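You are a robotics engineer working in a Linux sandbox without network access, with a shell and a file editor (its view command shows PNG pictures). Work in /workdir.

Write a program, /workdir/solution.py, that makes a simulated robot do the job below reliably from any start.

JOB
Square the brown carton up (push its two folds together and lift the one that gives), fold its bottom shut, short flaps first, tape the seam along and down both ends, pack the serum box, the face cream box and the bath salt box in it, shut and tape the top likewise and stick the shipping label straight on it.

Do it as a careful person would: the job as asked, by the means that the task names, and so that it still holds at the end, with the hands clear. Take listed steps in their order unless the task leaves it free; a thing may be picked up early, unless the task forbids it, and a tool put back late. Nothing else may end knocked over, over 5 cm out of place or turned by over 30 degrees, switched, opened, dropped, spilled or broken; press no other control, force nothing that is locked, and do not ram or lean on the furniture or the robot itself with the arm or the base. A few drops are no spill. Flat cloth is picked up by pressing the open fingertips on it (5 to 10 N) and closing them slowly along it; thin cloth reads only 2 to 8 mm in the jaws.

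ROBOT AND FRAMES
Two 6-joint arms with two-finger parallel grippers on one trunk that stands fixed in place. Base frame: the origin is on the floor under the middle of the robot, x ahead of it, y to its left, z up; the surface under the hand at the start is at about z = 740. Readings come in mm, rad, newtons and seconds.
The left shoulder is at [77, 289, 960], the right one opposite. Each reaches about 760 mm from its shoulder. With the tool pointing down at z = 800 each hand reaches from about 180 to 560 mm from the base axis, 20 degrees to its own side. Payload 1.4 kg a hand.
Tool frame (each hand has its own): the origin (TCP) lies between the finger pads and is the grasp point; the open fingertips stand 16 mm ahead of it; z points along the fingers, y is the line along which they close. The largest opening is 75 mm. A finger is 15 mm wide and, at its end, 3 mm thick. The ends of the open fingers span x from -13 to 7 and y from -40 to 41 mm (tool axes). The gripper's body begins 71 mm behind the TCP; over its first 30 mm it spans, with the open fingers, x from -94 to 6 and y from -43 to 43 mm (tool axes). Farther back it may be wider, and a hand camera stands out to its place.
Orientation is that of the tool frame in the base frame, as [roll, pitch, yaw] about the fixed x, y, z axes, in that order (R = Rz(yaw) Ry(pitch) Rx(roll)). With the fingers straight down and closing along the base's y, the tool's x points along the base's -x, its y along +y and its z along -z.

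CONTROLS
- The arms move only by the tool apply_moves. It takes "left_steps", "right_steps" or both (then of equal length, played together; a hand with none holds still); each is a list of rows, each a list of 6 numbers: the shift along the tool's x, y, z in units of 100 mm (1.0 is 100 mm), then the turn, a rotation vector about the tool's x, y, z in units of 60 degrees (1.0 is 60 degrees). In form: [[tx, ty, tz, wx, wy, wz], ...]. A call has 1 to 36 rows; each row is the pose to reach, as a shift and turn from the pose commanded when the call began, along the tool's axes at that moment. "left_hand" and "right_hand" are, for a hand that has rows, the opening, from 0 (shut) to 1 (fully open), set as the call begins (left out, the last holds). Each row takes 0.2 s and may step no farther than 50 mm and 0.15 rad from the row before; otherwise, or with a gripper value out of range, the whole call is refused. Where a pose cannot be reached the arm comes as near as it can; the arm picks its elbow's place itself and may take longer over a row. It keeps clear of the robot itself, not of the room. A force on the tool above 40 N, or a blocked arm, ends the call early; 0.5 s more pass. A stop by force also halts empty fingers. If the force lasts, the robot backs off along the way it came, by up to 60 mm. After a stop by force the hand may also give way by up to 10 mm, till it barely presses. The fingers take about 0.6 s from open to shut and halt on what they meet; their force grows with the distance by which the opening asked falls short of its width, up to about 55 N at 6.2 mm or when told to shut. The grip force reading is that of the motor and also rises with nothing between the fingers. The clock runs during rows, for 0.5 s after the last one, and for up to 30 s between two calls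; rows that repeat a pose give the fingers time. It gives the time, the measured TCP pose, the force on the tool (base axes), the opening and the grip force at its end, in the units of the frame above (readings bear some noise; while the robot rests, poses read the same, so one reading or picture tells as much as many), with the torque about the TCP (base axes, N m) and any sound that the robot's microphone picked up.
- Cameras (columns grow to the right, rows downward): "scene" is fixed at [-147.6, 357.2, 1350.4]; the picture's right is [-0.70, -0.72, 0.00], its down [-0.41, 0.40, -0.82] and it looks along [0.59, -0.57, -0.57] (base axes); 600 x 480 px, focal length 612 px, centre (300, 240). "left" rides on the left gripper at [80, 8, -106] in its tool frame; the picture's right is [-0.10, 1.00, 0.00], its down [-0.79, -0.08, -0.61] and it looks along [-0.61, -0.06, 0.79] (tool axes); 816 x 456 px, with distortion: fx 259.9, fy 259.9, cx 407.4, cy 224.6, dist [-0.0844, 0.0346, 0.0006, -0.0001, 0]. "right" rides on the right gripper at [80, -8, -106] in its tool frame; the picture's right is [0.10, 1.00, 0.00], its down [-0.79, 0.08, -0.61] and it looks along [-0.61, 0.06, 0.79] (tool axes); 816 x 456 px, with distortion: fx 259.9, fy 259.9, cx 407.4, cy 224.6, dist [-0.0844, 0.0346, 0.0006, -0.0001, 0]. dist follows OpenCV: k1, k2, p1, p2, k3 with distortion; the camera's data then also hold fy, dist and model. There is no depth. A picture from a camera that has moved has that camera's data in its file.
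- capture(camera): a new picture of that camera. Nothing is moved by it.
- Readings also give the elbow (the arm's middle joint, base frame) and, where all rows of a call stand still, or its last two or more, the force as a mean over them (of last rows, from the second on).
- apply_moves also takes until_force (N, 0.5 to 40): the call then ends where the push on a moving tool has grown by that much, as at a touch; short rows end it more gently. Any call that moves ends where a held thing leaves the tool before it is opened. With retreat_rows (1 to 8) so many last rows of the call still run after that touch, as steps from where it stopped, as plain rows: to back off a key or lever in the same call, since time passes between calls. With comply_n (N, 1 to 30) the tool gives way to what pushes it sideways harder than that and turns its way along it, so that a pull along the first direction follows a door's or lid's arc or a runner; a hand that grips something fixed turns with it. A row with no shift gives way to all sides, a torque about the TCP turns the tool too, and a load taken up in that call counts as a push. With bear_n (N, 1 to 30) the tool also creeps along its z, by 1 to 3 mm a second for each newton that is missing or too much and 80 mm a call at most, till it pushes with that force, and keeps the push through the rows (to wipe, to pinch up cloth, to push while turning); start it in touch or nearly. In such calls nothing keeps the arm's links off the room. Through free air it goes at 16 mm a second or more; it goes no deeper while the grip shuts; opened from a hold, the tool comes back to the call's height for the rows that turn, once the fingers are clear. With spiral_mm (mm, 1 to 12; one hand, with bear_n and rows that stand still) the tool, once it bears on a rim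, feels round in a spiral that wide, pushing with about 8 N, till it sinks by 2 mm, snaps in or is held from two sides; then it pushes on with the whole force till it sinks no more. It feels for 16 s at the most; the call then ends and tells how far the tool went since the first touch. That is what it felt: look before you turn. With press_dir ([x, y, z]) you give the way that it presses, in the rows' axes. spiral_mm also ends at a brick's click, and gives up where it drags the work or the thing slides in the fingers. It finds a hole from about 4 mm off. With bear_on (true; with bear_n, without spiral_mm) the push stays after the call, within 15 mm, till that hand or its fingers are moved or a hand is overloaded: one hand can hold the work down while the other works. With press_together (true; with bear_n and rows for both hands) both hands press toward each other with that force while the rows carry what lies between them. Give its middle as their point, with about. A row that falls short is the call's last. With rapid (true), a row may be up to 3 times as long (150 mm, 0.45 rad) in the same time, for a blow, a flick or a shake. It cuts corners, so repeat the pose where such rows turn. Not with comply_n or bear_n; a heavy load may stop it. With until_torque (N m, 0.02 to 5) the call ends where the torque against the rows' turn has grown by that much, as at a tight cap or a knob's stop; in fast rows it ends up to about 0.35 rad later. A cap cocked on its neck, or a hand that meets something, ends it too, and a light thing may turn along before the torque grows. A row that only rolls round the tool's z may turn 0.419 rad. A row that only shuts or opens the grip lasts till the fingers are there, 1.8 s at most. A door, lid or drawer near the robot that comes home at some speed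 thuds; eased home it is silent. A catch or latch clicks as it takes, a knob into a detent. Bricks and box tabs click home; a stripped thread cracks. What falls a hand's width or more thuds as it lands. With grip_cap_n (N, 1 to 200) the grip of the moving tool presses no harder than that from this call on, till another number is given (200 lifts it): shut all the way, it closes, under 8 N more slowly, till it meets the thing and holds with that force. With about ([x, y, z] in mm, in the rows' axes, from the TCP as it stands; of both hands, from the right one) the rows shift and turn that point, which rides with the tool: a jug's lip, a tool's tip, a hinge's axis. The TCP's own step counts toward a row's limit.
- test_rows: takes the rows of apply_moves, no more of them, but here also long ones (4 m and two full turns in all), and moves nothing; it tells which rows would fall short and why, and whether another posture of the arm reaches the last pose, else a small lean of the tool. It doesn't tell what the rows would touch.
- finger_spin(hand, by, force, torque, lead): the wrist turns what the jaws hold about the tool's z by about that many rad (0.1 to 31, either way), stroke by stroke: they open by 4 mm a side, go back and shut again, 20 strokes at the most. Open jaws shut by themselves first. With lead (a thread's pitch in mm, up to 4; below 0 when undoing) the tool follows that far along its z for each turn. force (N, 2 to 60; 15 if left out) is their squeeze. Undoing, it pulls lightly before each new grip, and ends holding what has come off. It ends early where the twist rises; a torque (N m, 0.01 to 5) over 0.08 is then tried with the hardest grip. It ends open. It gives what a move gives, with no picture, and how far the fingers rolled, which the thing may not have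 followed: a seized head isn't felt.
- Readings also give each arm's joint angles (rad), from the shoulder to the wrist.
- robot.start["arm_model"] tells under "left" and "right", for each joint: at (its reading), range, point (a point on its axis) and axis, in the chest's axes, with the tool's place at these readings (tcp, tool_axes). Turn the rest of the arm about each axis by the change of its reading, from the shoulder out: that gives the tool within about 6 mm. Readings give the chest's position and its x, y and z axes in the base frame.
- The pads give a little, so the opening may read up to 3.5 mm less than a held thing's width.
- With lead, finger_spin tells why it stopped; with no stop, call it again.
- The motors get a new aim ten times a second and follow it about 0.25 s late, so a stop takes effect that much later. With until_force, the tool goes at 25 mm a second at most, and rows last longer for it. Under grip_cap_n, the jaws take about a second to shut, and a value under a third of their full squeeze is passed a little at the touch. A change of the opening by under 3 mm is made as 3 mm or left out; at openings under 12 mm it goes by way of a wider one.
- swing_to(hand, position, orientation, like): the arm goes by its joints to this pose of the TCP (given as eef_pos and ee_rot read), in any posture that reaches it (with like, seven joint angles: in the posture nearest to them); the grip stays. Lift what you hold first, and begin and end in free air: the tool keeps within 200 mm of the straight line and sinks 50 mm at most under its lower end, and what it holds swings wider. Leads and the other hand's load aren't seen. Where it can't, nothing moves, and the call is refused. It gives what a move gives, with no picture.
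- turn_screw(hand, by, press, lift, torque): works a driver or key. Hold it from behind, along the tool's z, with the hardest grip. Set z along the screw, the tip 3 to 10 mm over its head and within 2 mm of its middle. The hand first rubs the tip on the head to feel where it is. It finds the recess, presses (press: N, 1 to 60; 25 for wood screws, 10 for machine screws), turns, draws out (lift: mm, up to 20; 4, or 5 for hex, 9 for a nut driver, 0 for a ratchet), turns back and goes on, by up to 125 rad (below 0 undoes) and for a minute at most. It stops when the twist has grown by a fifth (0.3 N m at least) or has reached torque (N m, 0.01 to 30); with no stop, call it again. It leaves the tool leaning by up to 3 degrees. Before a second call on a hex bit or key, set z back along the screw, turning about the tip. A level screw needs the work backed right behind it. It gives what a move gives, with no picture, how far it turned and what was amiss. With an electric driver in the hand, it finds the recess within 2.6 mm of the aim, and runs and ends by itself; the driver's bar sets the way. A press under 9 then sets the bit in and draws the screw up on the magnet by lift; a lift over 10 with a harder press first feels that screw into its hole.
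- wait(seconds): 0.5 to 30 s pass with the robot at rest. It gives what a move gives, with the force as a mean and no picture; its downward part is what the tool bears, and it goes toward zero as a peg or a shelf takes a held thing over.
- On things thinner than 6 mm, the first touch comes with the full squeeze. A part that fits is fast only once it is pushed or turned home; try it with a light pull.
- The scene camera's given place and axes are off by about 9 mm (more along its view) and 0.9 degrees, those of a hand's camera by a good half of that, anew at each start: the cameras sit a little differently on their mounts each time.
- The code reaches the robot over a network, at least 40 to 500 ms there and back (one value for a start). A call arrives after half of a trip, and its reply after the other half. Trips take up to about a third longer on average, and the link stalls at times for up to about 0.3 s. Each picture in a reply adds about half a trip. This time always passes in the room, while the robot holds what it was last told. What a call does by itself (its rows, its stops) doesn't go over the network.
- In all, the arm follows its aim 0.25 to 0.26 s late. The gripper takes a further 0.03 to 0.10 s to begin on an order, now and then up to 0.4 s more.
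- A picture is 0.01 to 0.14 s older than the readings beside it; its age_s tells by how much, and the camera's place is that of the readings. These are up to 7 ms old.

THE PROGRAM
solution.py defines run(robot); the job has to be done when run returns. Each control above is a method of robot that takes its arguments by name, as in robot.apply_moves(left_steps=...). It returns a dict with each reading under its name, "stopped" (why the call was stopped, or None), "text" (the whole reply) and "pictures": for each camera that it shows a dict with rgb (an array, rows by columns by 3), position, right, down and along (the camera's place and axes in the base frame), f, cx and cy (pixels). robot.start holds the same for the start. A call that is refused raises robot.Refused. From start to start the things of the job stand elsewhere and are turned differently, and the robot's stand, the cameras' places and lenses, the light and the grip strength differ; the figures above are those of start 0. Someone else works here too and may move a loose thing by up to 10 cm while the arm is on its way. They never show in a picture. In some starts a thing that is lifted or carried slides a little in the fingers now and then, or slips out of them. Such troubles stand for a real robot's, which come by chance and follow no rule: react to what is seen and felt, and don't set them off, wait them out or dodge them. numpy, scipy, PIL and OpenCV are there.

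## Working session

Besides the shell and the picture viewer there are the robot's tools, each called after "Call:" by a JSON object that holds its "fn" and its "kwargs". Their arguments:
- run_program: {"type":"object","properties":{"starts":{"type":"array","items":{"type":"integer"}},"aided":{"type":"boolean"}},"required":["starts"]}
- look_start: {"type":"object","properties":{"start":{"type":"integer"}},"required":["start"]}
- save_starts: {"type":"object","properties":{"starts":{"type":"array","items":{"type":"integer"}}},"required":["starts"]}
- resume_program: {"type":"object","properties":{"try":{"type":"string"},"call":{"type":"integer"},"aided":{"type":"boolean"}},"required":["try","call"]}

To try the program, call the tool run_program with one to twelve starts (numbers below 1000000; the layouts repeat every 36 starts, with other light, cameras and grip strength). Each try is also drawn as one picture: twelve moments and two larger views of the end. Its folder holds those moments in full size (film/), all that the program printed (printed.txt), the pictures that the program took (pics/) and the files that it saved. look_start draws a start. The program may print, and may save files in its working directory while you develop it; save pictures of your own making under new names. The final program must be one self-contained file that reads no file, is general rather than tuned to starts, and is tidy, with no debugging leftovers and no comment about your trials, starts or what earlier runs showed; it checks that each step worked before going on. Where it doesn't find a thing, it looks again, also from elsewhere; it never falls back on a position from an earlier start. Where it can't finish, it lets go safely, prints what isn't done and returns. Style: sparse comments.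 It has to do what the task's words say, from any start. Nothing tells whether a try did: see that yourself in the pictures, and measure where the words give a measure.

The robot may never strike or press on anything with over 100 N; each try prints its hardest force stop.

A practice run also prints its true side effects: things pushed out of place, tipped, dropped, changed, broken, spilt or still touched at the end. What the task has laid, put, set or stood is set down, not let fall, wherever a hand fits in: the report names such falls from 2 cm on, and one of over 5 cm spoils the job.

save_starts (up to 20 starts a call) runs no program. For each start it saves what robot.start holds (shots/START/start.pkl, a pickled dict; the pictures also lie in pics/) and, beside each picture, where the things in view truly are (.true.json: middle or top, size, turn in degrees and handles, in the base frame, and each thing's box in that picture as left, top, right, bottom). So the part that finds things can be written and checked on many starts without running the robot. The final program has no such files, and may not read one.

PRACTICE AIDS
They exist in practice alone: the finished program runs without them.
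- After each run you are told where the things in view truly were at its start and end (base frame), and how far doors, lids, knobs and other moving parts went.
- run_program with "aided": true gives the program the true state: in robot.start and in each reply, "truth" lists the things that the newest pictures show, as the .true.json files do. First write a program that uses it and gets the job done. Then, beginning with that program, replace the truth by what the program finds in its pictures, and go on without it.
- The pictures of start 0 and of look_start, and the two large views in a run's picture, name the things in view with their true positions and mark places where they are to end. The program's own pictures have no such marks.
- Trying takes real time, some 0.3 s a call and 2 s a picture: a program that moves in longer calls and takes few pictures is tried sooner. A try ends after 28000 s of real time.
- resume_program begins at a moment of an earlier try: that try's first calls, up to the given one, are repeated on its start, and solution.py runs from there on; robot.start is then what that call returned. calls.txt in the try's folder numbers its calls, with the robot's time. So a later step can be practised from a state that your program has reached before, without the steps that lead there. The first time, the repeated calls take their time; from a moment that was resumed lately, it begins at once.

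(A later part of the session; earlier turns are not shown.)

```bash
cd /workdir; wc -l lib/*.py; cat solution.py; cat w/dryall.sh; ls runs | tail -15
```

```text
   226 lib/a_geom.py
   197 lib/b2_cam.py
   255 lib/b3_find.py
   169 lib/b4_carton.py
   195 lib/b5_look.py
   349 lib/b_motion.py
   165 lib/c_flaps.py
   230 lib/d_tape.py
   140 lib/dev.py
   121 lib/f_turn.py
   165 lib/g_pack.py
   220 lib/h_square.py
    79 lib/i_label.py
    52 lib/j_job.py
  2563 total
import sys; sys.path.insert(0,'/workdir/lib')
from dev import *
def run(robot):
    Dev(robot).logged()
cd /workdir; for k in ${@:-0 1 3 4 6 9 11 17 22 23 30 32}; do python lib/dev.py $k; done > w/dryA.txt 2>&1; grep -E "layout|RETRY|failed|CURVE|flat |views|Error" w/dryA.txt | cut -c1-120 | tr '\n' ' ' | sed 's/######## /\n/g; s/, /,/g; s/  */ /g; s/\.0//g'; echo
091_start7
091_start8
091_start9
092_start0
092_start11
092_start17
092_start23
092_start3
092_start30
092_start32
092_start4
092_start5
092_start7
092_start8
092_start9
```

```bash
cd /workdir; cat lib/a_geom.py lib/b_motion.py
```

```text
import contextlib
import copy
import itertools
import re

import cv2
import numpy as np
from scipy.optimize import least_squares
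from scipy.spatial.transform import Rotation

HANDS = ("left", "right")
OTHER = {"left": "right", "right": "left"}
SIDE = {"left": 1.0, "right": -1.0}
X, Y, Z = np.eye(3)
TABLE = 740.0


# ---------------------------------------------------------------- geometry

def unit(v):
    v = np.asarray(v, float)
    return v / np.linalg.norm(v, axis=-1, keepdims=True)


def dot(a, b):
    return (a * b).sum(-1)


def rot(axis, deg):
    v = unit(axis) * np.radians(np.asarray(deg, float))[..., None]
    return Rotation.from_rotvec(v.reshape(-1, 3)).as_matrix().reshape(v.shape[:-1] + (3, 3))


def rotvec(R):
    return Rotation.from_matrix(R.reshape(-1, 3, 3)).as_rotvec().reshape(R.shape[:-1])


def pose(p=(0, 0, 0), R=np.eye(3)):
    p, R = np.asarray(p, float), np.asarray(R, float)
    T = np.zeros(np.broadcast_shapes(p.shape[:-1], R.shape[:-2]) + (4, 4))
    T[..., :3, :3], T[..., :3, 3], T[..., 3, 3] = R, p, 1.0
    return T


def inv(T):
    return np.linalg.inv(T)


def put(T, pts):
    return np.asarray(pts, float) @ T[:3, :3].T + T[:3, 3]


def spun(R, v):
    return (R[..., :3, :3] @ np.asarray(v, float)[..., None])[..., 0]


def frame(z, x):
    """Axes with the given z, and x as near to the given one as can be."""
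    z = unit(z)
    x = unit(x - z * dot(np.asarray(x, float), z)[..., None])
    z = np.broadcast_to(z, x.shape)
    return np.stack([x, np.cross(z, x), z], -1)


def heading(deg):
    a = np.radians(deg)
    return np.stack([np.cos(a), np.sin(a), 0.0 * a], -1)


def bearing(v):
    return float(np.degrees(np.arctan2(v[1], v[0])))


def wrap(deg, period=360.0):
    return (deg + period / 2) % period - period / 2


def grid_of(*axes):
    return np.array(list(itertools.product(*axes)), float)


def shifted(T, d):
    return pose(T[..., :3, 3] + d, T[..., :3, :3])


def blend(A, B, s):
    R = A[:3, :3] @ Rotation.from_rotvec(s * rotvec(A[:3, :3].T @ B[:3, :3])).as_matrix()
    return pose(A[:3, 3] + s * (B[:3, 3] - A[:3, 3]), R)


def apart(A, B):
    """Distance and angle between poses."""
    cos = ((A[..., :3, :3] * B[..., :3, :3]).sum((-1, -2)) - 1) / 2
    return np.linalg.norm(B[..., :3, 3] - A[..., :3, 3], axis=-1), np.arccos(np.clip(cos, -1, 1))


def orientations(axis, upto, step=12, rolls=20):
    """Tool orientations whose fingers lie within upto degrees of axis."""
    F = frame(axis, np.array([-1.0, 0.013, -0.7]))
    zs = [F[:, 2]]
    for t in np.radians(np.arange(step, upto + 1, step)):
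        a = np.linspace(0, 2 * np.pi, max(4, int(2 * np.pi * np.sin(t) / np.radians(step))), endpoint=False)
        zs += list(np.c_[np.sin(t) * np.cos(a), np.sin(t) * np.sin(a), np.full(len(a), np.cos(t))] @ F.T)
    return (frame(np.array(zs), F[:, 0] + 0.01)[:, None] @ rot(Z, np.arange(0, 360, rolls))).reshape(-1, 3, 3)


# ---------------------------------------------------------------- the arm

Q_LO = np.array([-2.583, -1.536, 0.035, -1.536, 0.035, -2.059])
Q_HI = np.array([3.019, 2.059, 3.054, 1.536, 3.107, 2.059])
UPPER, FORE, FORE_BEND = 264.0, float(np.hypot(245.0, 60.0)), float(np.arctan2(60.0, 245.0))
WRIST, HAND_LEN, HAND_OFF = 74.0, 166.3, 44.0
TIP = np.array([1.0, 0.0, 16.0])
PALM = 22
TIP_CORNERS = np.array([[x, y, 16.0] for x in (7, -5) for y in (2, -2)])


def root(hand):
    return np.array([60.0, 300.0 * SIDE[hand], 960.0])


def nominal_mount(hand):
    return pose([79.5, 7.7 * SIDE[hand], -106.0], frame([-0.6092, -0.0597 * SIDE[hand], 0.7908], [-0.0975 * SIDE[hand], 0.9952, 0.0]))


def links(hand, q):
    """Points on the six joint axes, the axes, and the tool's pose."""
    s = SIDE[hand]
    q1, q2, q3, q4, q5, q6 = (np.asarray(q)[..., i, None] for i in range(6))
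    e = np.cos(q1) * X - s * np.sin(q1) * Y
    n = np.cos(q1) * Y + s * np.sin(q1) * X
    along = lambda a: np.sin(a) * e + np.cos(a) * Z
    shoulder = root(hand) + 20.0 * e
    elbow = shoulder + UPPER * along(q2)
    wrist = elbow + FORE * along(q2 + q3 - FORE_BEND)
    d = along(q2 + q3 + q4)
    centre = wrist + WRIST * d
    b = s * (q5 - np.pi / 2)
    z, y0 = np.cos(b) * d + np.sin(b) * n, np.cos(b) * n - np.sin(b) * d
    k = np.cross(n, d)
    x = np.cos(q6) * k - s * np.sin(q6) * y0
    T = pose(centre + HAND_LEN * z + HAND_OFF * x, np.stack([x, np.cross(z, x), z], -1))
    points = np.stack([root(hand) + 0 * e, shoulder, elbow, wrist, centre, centre], -2)
    return points, np.stack([-s * Z + 0 * e, n, n, n, -s * k, -s * z], -2), T


def fk(hand, q):
    return links(hand, q)[2]


def ik(hand, T):
    """Joint angles for a tool pose, and the reach to spare in units of 100 mm."""
    s = SIDE[hand]
    x, z = T[..., :3, 0], T[..., :3, 2]
    v = T[..., :3, 3] - HAND_LEN * z - HAND_OFF * x - root(hand)
    yaw = np.arctan2(v[..., 1], v[..., 0])
    e, n = heading(np.degrees(yaw)), heading(np.degrees(yaw) + 90)
    b = np.arcsin(np.clip(dot(z, n), -1, 1))
    a4 = np.arctan2(dot(z, e), z[..., 2]) % (2 * np.pi)
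    d = np.sin(a4)[..., None] * e + np.cos(a4)[..., None] * Z
    r, h = dot(v, e) - 20.0 - WRIST * np.sin(a4), v[..., 2] - WRIST * np.cos(a4)
    reach = np.hypot(r, h)
    bend = np.arccos(np.clip((reach ** 2 - UPPER ** 2 - FORE ** 2) / (2 * UPPER * FORE), -1, 1))
    q2 = np.arctan2(r, h) - np.arctan2(FORE * np.sin(bend), UPPER + FORE * np.cos(bend))
    q3 = bend + FORE_BEND
    y0 = np.cos(b)[..., None] * n - np.sin(b)[..., None] * d
    roll = np.arctan2(dot(x, y0), dot(x, np.cross(y0, z)))
    return np.stack([-s * yaw, q2, q3, a4 - q2 - q3, np.pi / 2 + s * b, -s * roll], -1), (UPPER + FORE - 4.0 - reach) / 100.0


def hand_balls(opening):
    """Spheres (x, y, z, radius) round the hand in its tool frame; the first four are the fingertips, and PALM is the first behind the fingers."""
    finger = [(7, 2, 16), (-5, 2, 16), (7, 6, -10), (-22, 6, -10), (8, 15, -32), (-42, 15, -28), (-66, 20, -39),
              (-92, 24, -45), (8, 25, -60), (-42, 25, -60), (-92, 24, -65)]
    balls = [(x, s * (opening / 2 + y), z, 0) for x, y, z in finger for s in (-1, 1)]
    balls += [(x, y, -85, 15) for x in (-8, -44, -80) for y in (-32, 0, 32)]
    balls += [(-44, 0, -120, 36), (-44, 0, -166, 46), (85, 0, -122, 24), (50, 0, -125, 9), (20, 0, -125, 9)]
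    return np.array(balls, float)


def arm_balls(hand, q, carried, base=np.eye(4)):
    """The spheres that the tool carries, two round the wrist's motor and, last of all, five along the forearm."""
    points, axes, T = links(hand, q)
    k = np.linspace(0, 1, 5)[:, None]
    P = np.concatenate([carried[:, :3] @ np.swapaxes(T[..., :3, :3], -1, -2) + T[..., None, :3, 3],
                        points[..., 4:5, :] + SIDE[hand] * axes[..., 4:5, :] * [[72], [45]],
                        points[..., 3:4, :] * (1 - k) + points[..., 2:3, :] * k], -2)
    radii = np.broadcast_to(np.r_[carried[:, 3], 36, 36, 46, 38, 38, 45, 55][:, None], P.shape[:-1] + (1,))
    return np.concatenate([put(base, P), radii], -1).astype(np.float32)


def box(p, R, half):
    return pose(p, R), np.asarray(half, float)


def corners(T, half, more):
    """Points round a box that is widened by more."""
    return put(T, np.r_[grid_of((-1, 0, 1), (-1, 0, 1), (1,)), grid_of((-1, 1), (-1, 1), (-1,))] * (half + [more, more, 0]))


def box_gap(balls, T, half):
    d = np.abs((balls[..., :3] - T[:3, 3].astype(np.float32)) @ T[:3, :3].astype(np.float32)) - half.astype(np.float32)
    out = np.maximum(d, 0)
    return np.sqrt(np.einsum("...i,...i", out, out)) + np.minimum(np.maximum(np.maximum(d[..., 0], d[..., 1]), d[..., 2]), 0) - balls[..., 3]


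def clearance(balls, boxes):
    gap = np.full(balls.shape[:-2], 200.0)
    for T, half in boxes:
        gap = np.minimum(gap, box_gap(balls, T, half).min(-1))
    return gap


def ball_gap(A, B):
    a, b = A[..., :3] - np.float32([400, 0, 900]), B[..., :3] - np.float32([400, 0, 900])
    d2 = dot(a, a)[..., :, None] + dot(b, b)[..., None, :] - 2 * a @ np.swapaxes(b, -1, -2)
    return (np.sqrt(np.maximum(d2, 0)) - A[..., :, None, 3] - B[..., None, :, 3]).min((-1, -2))


TRUNK = [box([0, 0, z - 200], np.eye(3), [x, 360, 200]) for x, z in ((160, 870), (140, 910))]
TRUNK += [box([60, y, 950], np.eye(3), [75, 60, 60]) for y in (-300, 300)]
TOP = [box([600, 0, TABLE - 50], np.eye(3), [450, 1200, 50])]


def trunk_gap(balls):
    return clearance(balls[..., :-3, :], TRUNK) - 5
from a_geom import *
def trace(*a):  #D
    f = lambda w, i=0: w.arm.hand[0] + ':' + ','.join(f'{k[:4]}{m[i]:.1f}' for k, m in w.margins.items())  #D
    print('   ', *[f(x) if isinstance(x, Ways) else f(*x) if isinstance(x, tuple) and isinstance(x[0], Ways) else np.round(x, 1).tolist() if isinstance(x, (np.ndarray, float, np.floating)) else x for x in a], flush=True)  #D


# ---------------------------------------------------------------- moving

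STIFFNESS = np.array([80.0, 80, 80, 10, 10, 10])
STICTION = np.array([.005, .012, .011, .010, .008, .007])
NO_FORCE = np.zeros(3)


class Failed(Exception):
    pass


class Stopped(Failed):
    pass


class Moved(Failed):
    pass


class Arm:
    """One arm: its calibration, what it was told, and what it holds."""

    def __init__(self, hand):
        self.hand = hand
        self.base, self.offset, self.mount = np.eye(4), np.zeros(6), nominal_mount(hand)
        self.q = self.read = self.command = self.aim = None
        self.opening = self.width = 75.0
        self.push, self.play, self.gripping = NO_FORCE, np.zeros(6), False
        self.wood = np.zeros(3, np.float32)
        self.release()

    def hold(self, balls, weight=0.0, centre=NO_FORCE, lever=NO_FORCE):
        self.held, self.weight, self.centre, self.lever = balls, weight, centre, lever

    def release(self):
        self.hold(np.zeros((0, 4)))

    def tool(self, q):
        return self.base @ fk(self.hand, q + self.offset)

    @property
    def at(self):
        return self.tool(self.q)

    @property
    def goal(self):
        return self.tool(self.aim)

    def solve(self, T):
        """Joint readings for a true tool pose, and their least distance to a limit."""
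        q, spare = ik(self.hand, inv(self.base) @ T)
        q = q - self.offset
        return q, np.minimum(np.minimum(q - Q_LO, Q_HI - q).min(-1), 1.5 * spare)

    def balls(self, q, opening=None):
        return arm_balls(self.hand, q + self.offset, np.r_[hand_balls(self.width if opening is None else opening), self.held], self.base)

    def reckoned(self, q, opening):
        """The spheres without the calibration; by these the robot judges whether the arm would meet itself."""
        return arm_balls(self.hand, q, np.r_[hand_balls(opening), self.held])

    def lag(self, q, force):
        """How far the soft joints give under a force of the tool and the weight that it carries."""
        points, axes, T = links(self.hand, q)
        levers = lambda p: np.cross(axes, ((T[..., :3, 3] + spun(T, p))[..., None, :] - points) / 1000)
        return (dot(levers(self.lever), force[..., None, :]) + self.weight * levers(self.centre)[..., 2]) / STIFFNESS

    def bearable(self, T, force):
        """The force, lessened so that the wrist does not give far enough to count as blocked."""
        q = self.solve(T)[0]
        turn = apart(fk(self.hand, q), fk(self.hand, q + self.lag(q, force)))[1]
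        return force * (0.27 / np.maximum(turn, 0.27))[..., None]

    def told(self, T, force):
        """The reckoned spheres round the bare arm when it is commanded to press."""
        q = self.solve(T)[0]
        return arm_balls(self.hand, np.clip(q + self.lag(q, force), Q_LO, Q_HI), hand_balls(26.0))

    def order(self, q, force):
        self.play = np.clip(self.play + 1.5 * (q - self.aim), -STICTION, STICTION)
        self.aim, self.push = q, force
        return fk(self.hand, np.clip(q + self.play + self.lag(q, force), Q_LO + .01, Q_HI - .01))

    def exerted(self):
        """The force of the tool, by how far the joints trail their command."""
        idle = self.lag(self.q, NO_FORCE)
        J = np.array([self.lag(self.q, e) - idle for e in np.eye(3)]).T
        return np.linalg.lstsq(J, ik(self.hand, self.command)[0] - self.q - self.play - idle, rcond=None)[0]


class Ways:
    """Candidate tool paths (candidates x keys) of one arm, scored by their worst margin; 1 is ample."""

    def __init__(self, arm, T, opening=0.0, count=600):
        q, room = arm.solve(T)
        keep = np.argsort(-room.min(1))[:max(int((room.min(1) > 0.08).sum()), 10)]
        self.arm, self.T, self.index, self.count, self.opening = arm, T[keep], keep, count, opening
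        self.balls = arm.balls(q[keep], opening)
        self.margins = {"reach": room[keep].min(1) / 0.25, "trunk": trunk_gap(arm.reckoned(q[keep], opening)).min(1) / 12}
        self.bonus = -0.12 * np.abs(q[keep, 0] - arm.aim).max(-1)

    def clear(self, name, boxes, mm, keys=slice(None), first=0):
        self.margins[name] = clearance(self.balls[:, keys, first:], boxes).min(1) / mm
        return self.prune()

    def slope(self, touched, keys, give=0.0):
        """The fingers have to stand off what their tips touch."""
        far = np.minimum(np.linalg.norm(hand_balls(0)[4:, :3] - TIP, axis=1), 70)
        gaps = [box_gap(self.balls[:, k, 4:4 + len(far)], *b) / far for k, b in zip(keys, touched)]
        self.margins["slope"] = (np.min(gaps, (0, 2)) + give) / 0.25
        return self.prune()

    def pressing(self, force, keys=slice(None)):
        """The arm has to be able to press with this force."""
        force = self.arm.bearable(self.T[:, keys], force)
        self.margins["trunk"] = np.minimum(self.margins["trunk"], trunk_gap(self.arm.told(self.T[:, keys], force)).min(1) / 10)
        strength = np.linalg.norm(force, axis=-1).min(1)
        self.bonus += 0.25 * (strength - strength.max())
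        return self.prune()

    def score(self):
        M = np.array(list(self.margins.values()))
        return np.minimum(M.min(0), 1.3) + 0.2 * np.minimum(M, 2).mean(0) + self.bonus

    def prune(self, count=None):
        keep = np.argsort(-self.score())[:count or self.count]
        self.T, self.balls, self.index, self.bonus = self.T[keep], self.balls[keep], self.index[keep], self.bonus[keep]
        self.margins = {k: m[keep] for k, m in self.margins.items()}
        return self

    def margin(self, i=0):
        return np.min([m[i] for m in self.margins.values()], 0)

    def by_group(self, groups, size):
        """The best margin in each group of size candidates."""
        best = np.full(groups, -9.0)
        np.maximum.at(best, self.index // size, self.margin(slice(None)))
        return best

    def best(self):
        trace('way', self.arm.hand, self)  #D
        if self.margin() < 0:
            raise Failed("the hand cannot get there")
        return list(self.T[0])


def best_pair(a, b, keys=(-1,)):
    """The best two ways of the two arms that keep apart."""
    ia, ib = (np.unique(np.geomspace(1, len(w.T), 36).astype(int) - 1) for w in (a, b))
    joints = lambda w, i: w.arm.solve(w.T[i][:, [min(k, w.T.shape[1] - 1) for k in keys]])[0]
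    A, B = (w.arm.reckoned(joints(w, i), w.opening)[:, :, ::2] for w, i in ((a, ia), (b, ib)))
    gap = np.array([ball_gap(one, B).min(1) for one in A])
    sa, sb = a.score()[ia][:, None], b.score()[ib][None]
    i, j = np.unravel_index(np.argmax(np.minimum(np.minimum(sa, sb), (gap - 28) / 22) + 0.3 * (sa + sb)), gap.shape)
    trace('pair', round(float(gap[i, j])), (a, ia[i]), (b, ib[j]))  #D
    if min(a.margin(ia[i]), b.margin(ib[j]), gap[i, j] - 15) < 0:
        raise Failed("the hands cannot get there")
    return a.T[ia[i]], b.T[ib[j]]


POINTING = orientations(-Z, 96)


def fingertip_paths(points, normals, turns=None, facing=0.15):
    """Poses of shut fingers whose tips touch a surface at the points, in all orientations that face it."""
    R = POINTING[:, None] if turns is None else (turns[:, None] @ POINTING[None, :, None]).reshape(-1, len(points), 3, 3)
    R = np.broadcast_to(R, (len(R), len(points), 3, 3))
    R = R[(dot(R[..., 2], normals) < -facing).all(1)]
    return touching(points, normals, R)


def touching(points, normals, R):
    tips = TIP_CORNERS @ np.swapaxes(R, -1, -2)
    middle = tips.mean(-2)
    sunk = dot(tips, normals[..., None, :]).min(-1) - dot(middle, normals)
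    return pose(points - middle - sunk[..., None] * normals, R)


def resting_pose(hand):
    return pose([300, 380 * SIDE[hand], 980], frame([0.2, 0, -1], -X))


class Mover:
    def __init__(self, robot):
        self.robot, self.heard, self.apart = robot, "", 35.0
        self.arms = {h: Arm(h) for h in HANDS}
        self.left, self.right = self.arms["left"], self.arms["right"]
        self.rng = np.random.default_rng(0)
        self.note(robot.start)
        for arm in self.arms.values():
            arm.command, arm.aim = arm.read, arm.q

    def note(self, reply):
        for h, arm in self.arms.items():
            if h + "_eef_pos" in reply:
                arm.read = pose(reply[h + "_eef_pos"], Rotation.from_euler("xyz", reply[h + "_ee_rot"]).as_matrix())
                arm.q, arm.opening = np.delete(reply[h + "_joint angles"], 2), reply[h + "_opening"]
        return reply

    def call(self, name, **args):
        return self.note(getattr(self.robot, name)(**args))

    def play(self, paths, grips=None, hold=0, **options):
        """Runs lists of (joint readings, force) as rows."""
        grips = grips or {}
        paths = {h: paths.get(h) or [(self.arms[h].aim, self.arms[h].push)] for h in {*paths, *grips}}
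        if not paths:
            return
        count = max(map(len, paths.values())) + hold
        keys = {h: [self.arms[h].order(*p[min(i, len(p) - 1)]) for i in range(count)] for h, p in paths.items()}
        for h, width in grips.items():
            self.arms[h].width, self.arms[h].gripping = width, False
            options[h + "_hand"] = width / 75.0
        rows, resumes = self.rows(keys), 4
        while rows:
            steps = {}
            for h, p in rows.items():
                D = inv(self.arms[h].command) @ np.array(p[:36])
                steps[h + "_steps"] = np.c_[D[:, :3, 3] / 100, rotvec(D[:, :3, :3]) / (np.pi / 3)].tolist()
                self.arms[h].command = p[:36][-1]
            reply = self.call("apply_moves", **steps, **options)
            self.heard += "".join(line for line in reply["text"].splitlines() if line.startswith("heard"))
            if not reply["stopped"] and "out of reach" not in reply["text"]:
                rows = {h: p[36:] for h, p in rows.items() if p[36:]}
                continue
            # A stop resets the commands of both arms. A hand that only touched a thing may also be said to have lost it.
            lost = re.search(r"row (\d+) \((\w+) hand\): the held thing", reply["stopped"] or "")
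            if not (lost and resumes) or self.arms[lost[2]].gripping:
                self.apart += 12 * ("other arm" in reply["text"])
                self.settle()
                raise Stopped(reply["stopped"] or "a pose is out of reach")
            left = {h: p[min(int(lost[1]), len(p)) - 1:] for h, p in rows.items()}
            keys = {h: left.get(h) or [arm.command] * len(next(iter(left.values()))) for h, arm in self.arms.items()}
            self.resync()
            rows, resumes = self.rows({h: [blend(self.arms[h].command, p[0], 0.5)] + p for h, p in keys.items()}), resumes - 1

    def rows(self, keys):
        """The commands that lead through the keys in steps that are allowed."""
        limit = np.array([49.0, 0.148])
        legs = {h: list(zip([self.arms[h].command] + p, p)) for h, p in keys.items()}
        parts = np.max([[np.max(apart(*leg) / limit) for leg in p] for p in legs.values()], 0).astype(int) + 1
        return {h: [blend(*leg, (j + 1) / n) for leg, n in zip(p, parts) for j in range(n)] for h, p in legs.items()}

    def resync(self):
        """Sets the arms' commands to where they stand."""
        for arm in self.arms.values():
            arm.command = arm.read
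            with contextlib.suppress(self.robot.Refused):
                self.call("swing_to", hand=arm.hand, position=arm.read[:3, 3].tolist(), like=np.insert(arm.q, 2, 0.0).tolist(),
                          orientation=Rotation.from_matrix(arm.read[:3, :3]).as_euler("xyz").tolist())

    def settle(self):
        self.resync()
        for arm in self.arms.values():
            arm.aim, arm.push, arm.play = arm.q, NO_FORCE, np.zeros(6)

    def grip(self, hand, force, hold, **goal):
        self.go(grips={hand: 0}, hold=hold, options=dict(grip_cap_n=force), **goal)
        self.arms[hand].gripping = True
        return self.arms[hand].opening

    def ungrip(self, hand, opening, hold, **goal):
        self.go(grips={hand: opening}, hold=hold, options=dict(grip_cap_n=200), **goal)

    def go(self, mm=35.0, rad=0.12, rows=1, grips=None, hold=0, options=None, **goals):
        """Straight moves, in step for both hands, through lists of poses or of (pose, force)."""
        legs = {}
        for h, G in goals.items():
            G = [g if isinstance(g, tuple) else (g, NO_FORCE) for g in (G if isinstance(G, list) else [G])]
            legs[h] = [(self.arms[h].goal, self.arms[h].push)] + G
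        paths = {h: [] for h in legs}
        for i in range(max(map(len, legs.values()), default=1) - 1):
            moving = {h: L[i:i + 2] for h, L in legs.items() if i + 1 < len(L)}
            n = max([rows] + [int(np.ceil(np.max(apart(a[0], b[0]) / np.array([mm, rad])))) for a, b in moving.values()])
            for h, ((A, f), (B, g)) in moving.items():
                for s in np.arange(1, n + 1) / n:
                    paths[h].append((self.arms[h].solve(blend(A, B, s))[0], f + (g - f) * s))
        self.play(paths, grips, hold, **(options or {}))

    def curve(self, arm, goal, boxes, other, opening, margin=25.0):
        """A joint-space curve to goal that keeps off the boxes and the other arm, and how badly it fails to."""
        s = np.linspace(0, 1, 25)[:, None]
        line, bows = arm.aim + s * (goal - arm.aim), np.c_[3 * s * (1 - s) ** 2, 3 * s * s * (1 - s)]

        def gaps(Q):
            B, own = arm.balls(Q, opening), arm.reckoned(Q, opening)
            gap = np.minimum(clearance(B, boxes), trunk_gap(own) + 10)
            return B, gap if other is None else np.minimum(gap, ball_gap(own, other) - self.apart)

        ends, end_gaps = gaps(line[[0, -1]])

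        def cost(bend):
            Q = np.clip(line + bows @ bend, np.minimum(Q_LO + .05, line), np.maximum(Q_HI - .05, line))
            Q[..., 2] = np.maximum(Q[..., 2], np.minimum(0.55, line[:, 2]))
            B, gap = gaps(Q)
            away = [np.linalg.norm(B[..., ::6, :3] - e[::6, :3], axis=-1).min(-1) for e in ends]
            need = np.minimum(margin, np.minimum(end_gaps[0] + 0.15 * away[0], end_gaps[1] + 0.15 * away[1]) - 2)
            T = fk(arm.hand, Q)
            mm, rad = apart(T[..., 1:, :, :], T[..., :-1, :, :])
            short = np.maximum(need - gap, 0)
            return np.maximum(mm / 45, rad / 0.14).sum(-1) + short.sum(-1) + 2 * short.max(-1), short.max(-1), Q

        best = [c[0] for c in cost(np.zeros((1, 2, 6)))]
        for attempt in range(4):
            if best[1] < 4 + 2 * attempt:
                break
            mean, spread = np.zeros((2, 6)), np.full((2, 6), 0.3 + 0.15 * attempt)
            for _ in range(7):
                bend = mean + spread * self.rng.standard_normal((40, 2, 6))
                bend[0] = mean
                total, short, Q = cost(bend)
                elite = np.argsort(total)[:6]
                mean, spread = bend[elite].mean(0), 0.5 * spread + 0.4 * bend[elite].std(0)
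                if total[elite[0]] < best[0]:
                    best = [total[elite[0]], short[elite[0]], Q[elite[0]]]
        return best[2], best[1]

    def travel(self, boxes, grips=None, **goals):
        """Free moves round the obstacles, of both hands at once where they can pass each other."""
        grips = grips or {}
        wide = {h: max(arm.width, grips.get(h, 0)) for h, arm in self.arms.items()}
        goal = {h: self.arms[h].solve(T)[0] for h, T in goals.items()}
        shape = lambda h, q: self.arms[h].reckoned(q, wide[h])
        if len(goal) == 2:
            plan = {h: self.curve(self.arms[h], goal[h], boxes, None, wide[h]) for h in HANDS}
            gap = ball_gap(*(shape(h, plan[h][0]) for h in HANDS))
            if gap.min() < min(self.apart + 23, gap[0] - 2, gap[-1] - 2):
                first = max(HANDS, key=lambda h: ball_gap(shape(h, plan[h][0]), shape(OTHER[h], self.arms[OTHER[h]].aim)).min())
                for h in (first, OTHER[first]):
                    self.travel(boxes, {k: v for k, v in grips.items() if k == h}, **{h: goals[h]})
                return
        else:
            plan = {h: self.curve(self.arms[h], goal[h], boxes, shape(OTHER[h], self.arms[OTHER[h]].aim), wide[h]) for h in goal}
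        if max(short for _, short in plan.values()) > 18:
            raise Failed("no free way for the arm")
        steps = [apart(T[1:], T[:-1]) for T in (fk(h, Q) for h, (Q, _) in plan.items())]
        time = np.r_[0, np.cumsum(np.max([np.maximum(mm / 45, rad / 0.135) for mm, rad in steps], 0) + 1e-6)]
        when = np.linspace(0, time[-1], int(time[-1]) + 2)[1:]
        paths = {h: [(q, NO_FORCE) for q in np.array([np.interp(when, time, c) for c in Q.T]).T] for h, (Q, _) in plan.items()}
        # Fingers that may still be round something shut only when they are away.
        late = {h: g for h, g in grips.items() if g < self.arms[h].width and clearance(self.arms[h].balls(self.arms[h].q)[:4], boxes) < 8}
        self.play(paths, {h: g for h, g in grips.items() if h not in late})
        self.play({}, late, 2)
```

```bash
cd /workdir; (time bash w/dryall.sh) 2>&1 | tail -30
```

```text
layout 0 flat [471,-199,-131] [463,-224,-74] 1.3 views 78 calls 248 t 727.5 
layout 1 flat [495,-163,-113] [497,-165,-77] 1.2 views 79 calls 259 t 741.5 
layout 3 flat [448,-308,-5] [447,-306,-74] 1.2 views 77 calls 238 t 706.4 
layout 4 flat [407,-317,-90] [414,-340,-77] 1 RETRY the hand cannot get there views 76 calls 233 t 679.2 
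layout 6 flat [420,-288,-68] [430,-299,-79] 1 RETRY the hand cannot get there views 75 calls 224 t 653.8 
layout 9 flat [519,-127,-79] [496,-148,-74] 1.2 views 79 calls 257 t 745.7 
layout 11 flat [468,-340,-116] [471,-332,-79] 1 views 78 calls 248 t 730.9 
layout 17 flat [457,-237,-59] [455,-240,-74] 1.2 views 79 calls 256 t 740.4 
layout 22 flat [469,-143,-54] [471,-140,-74] 1 views 76 calls 261 t 742 
layout 23 flat [335,-254,-57] [414,-299,-74] 1.1 views 78 calls 248 t 732.9 
layout 30 flat [394,-6,-91] [422,-90,-69] 1.1 views 80 calls 268 t 762.9 
layout 32 flat [552,-100,-108] [546,-124,-77] 1.2 views 80 calls 265 t 750.2 

real	4m34.085s
user	4m28.561s
sys	0m7.612s
```

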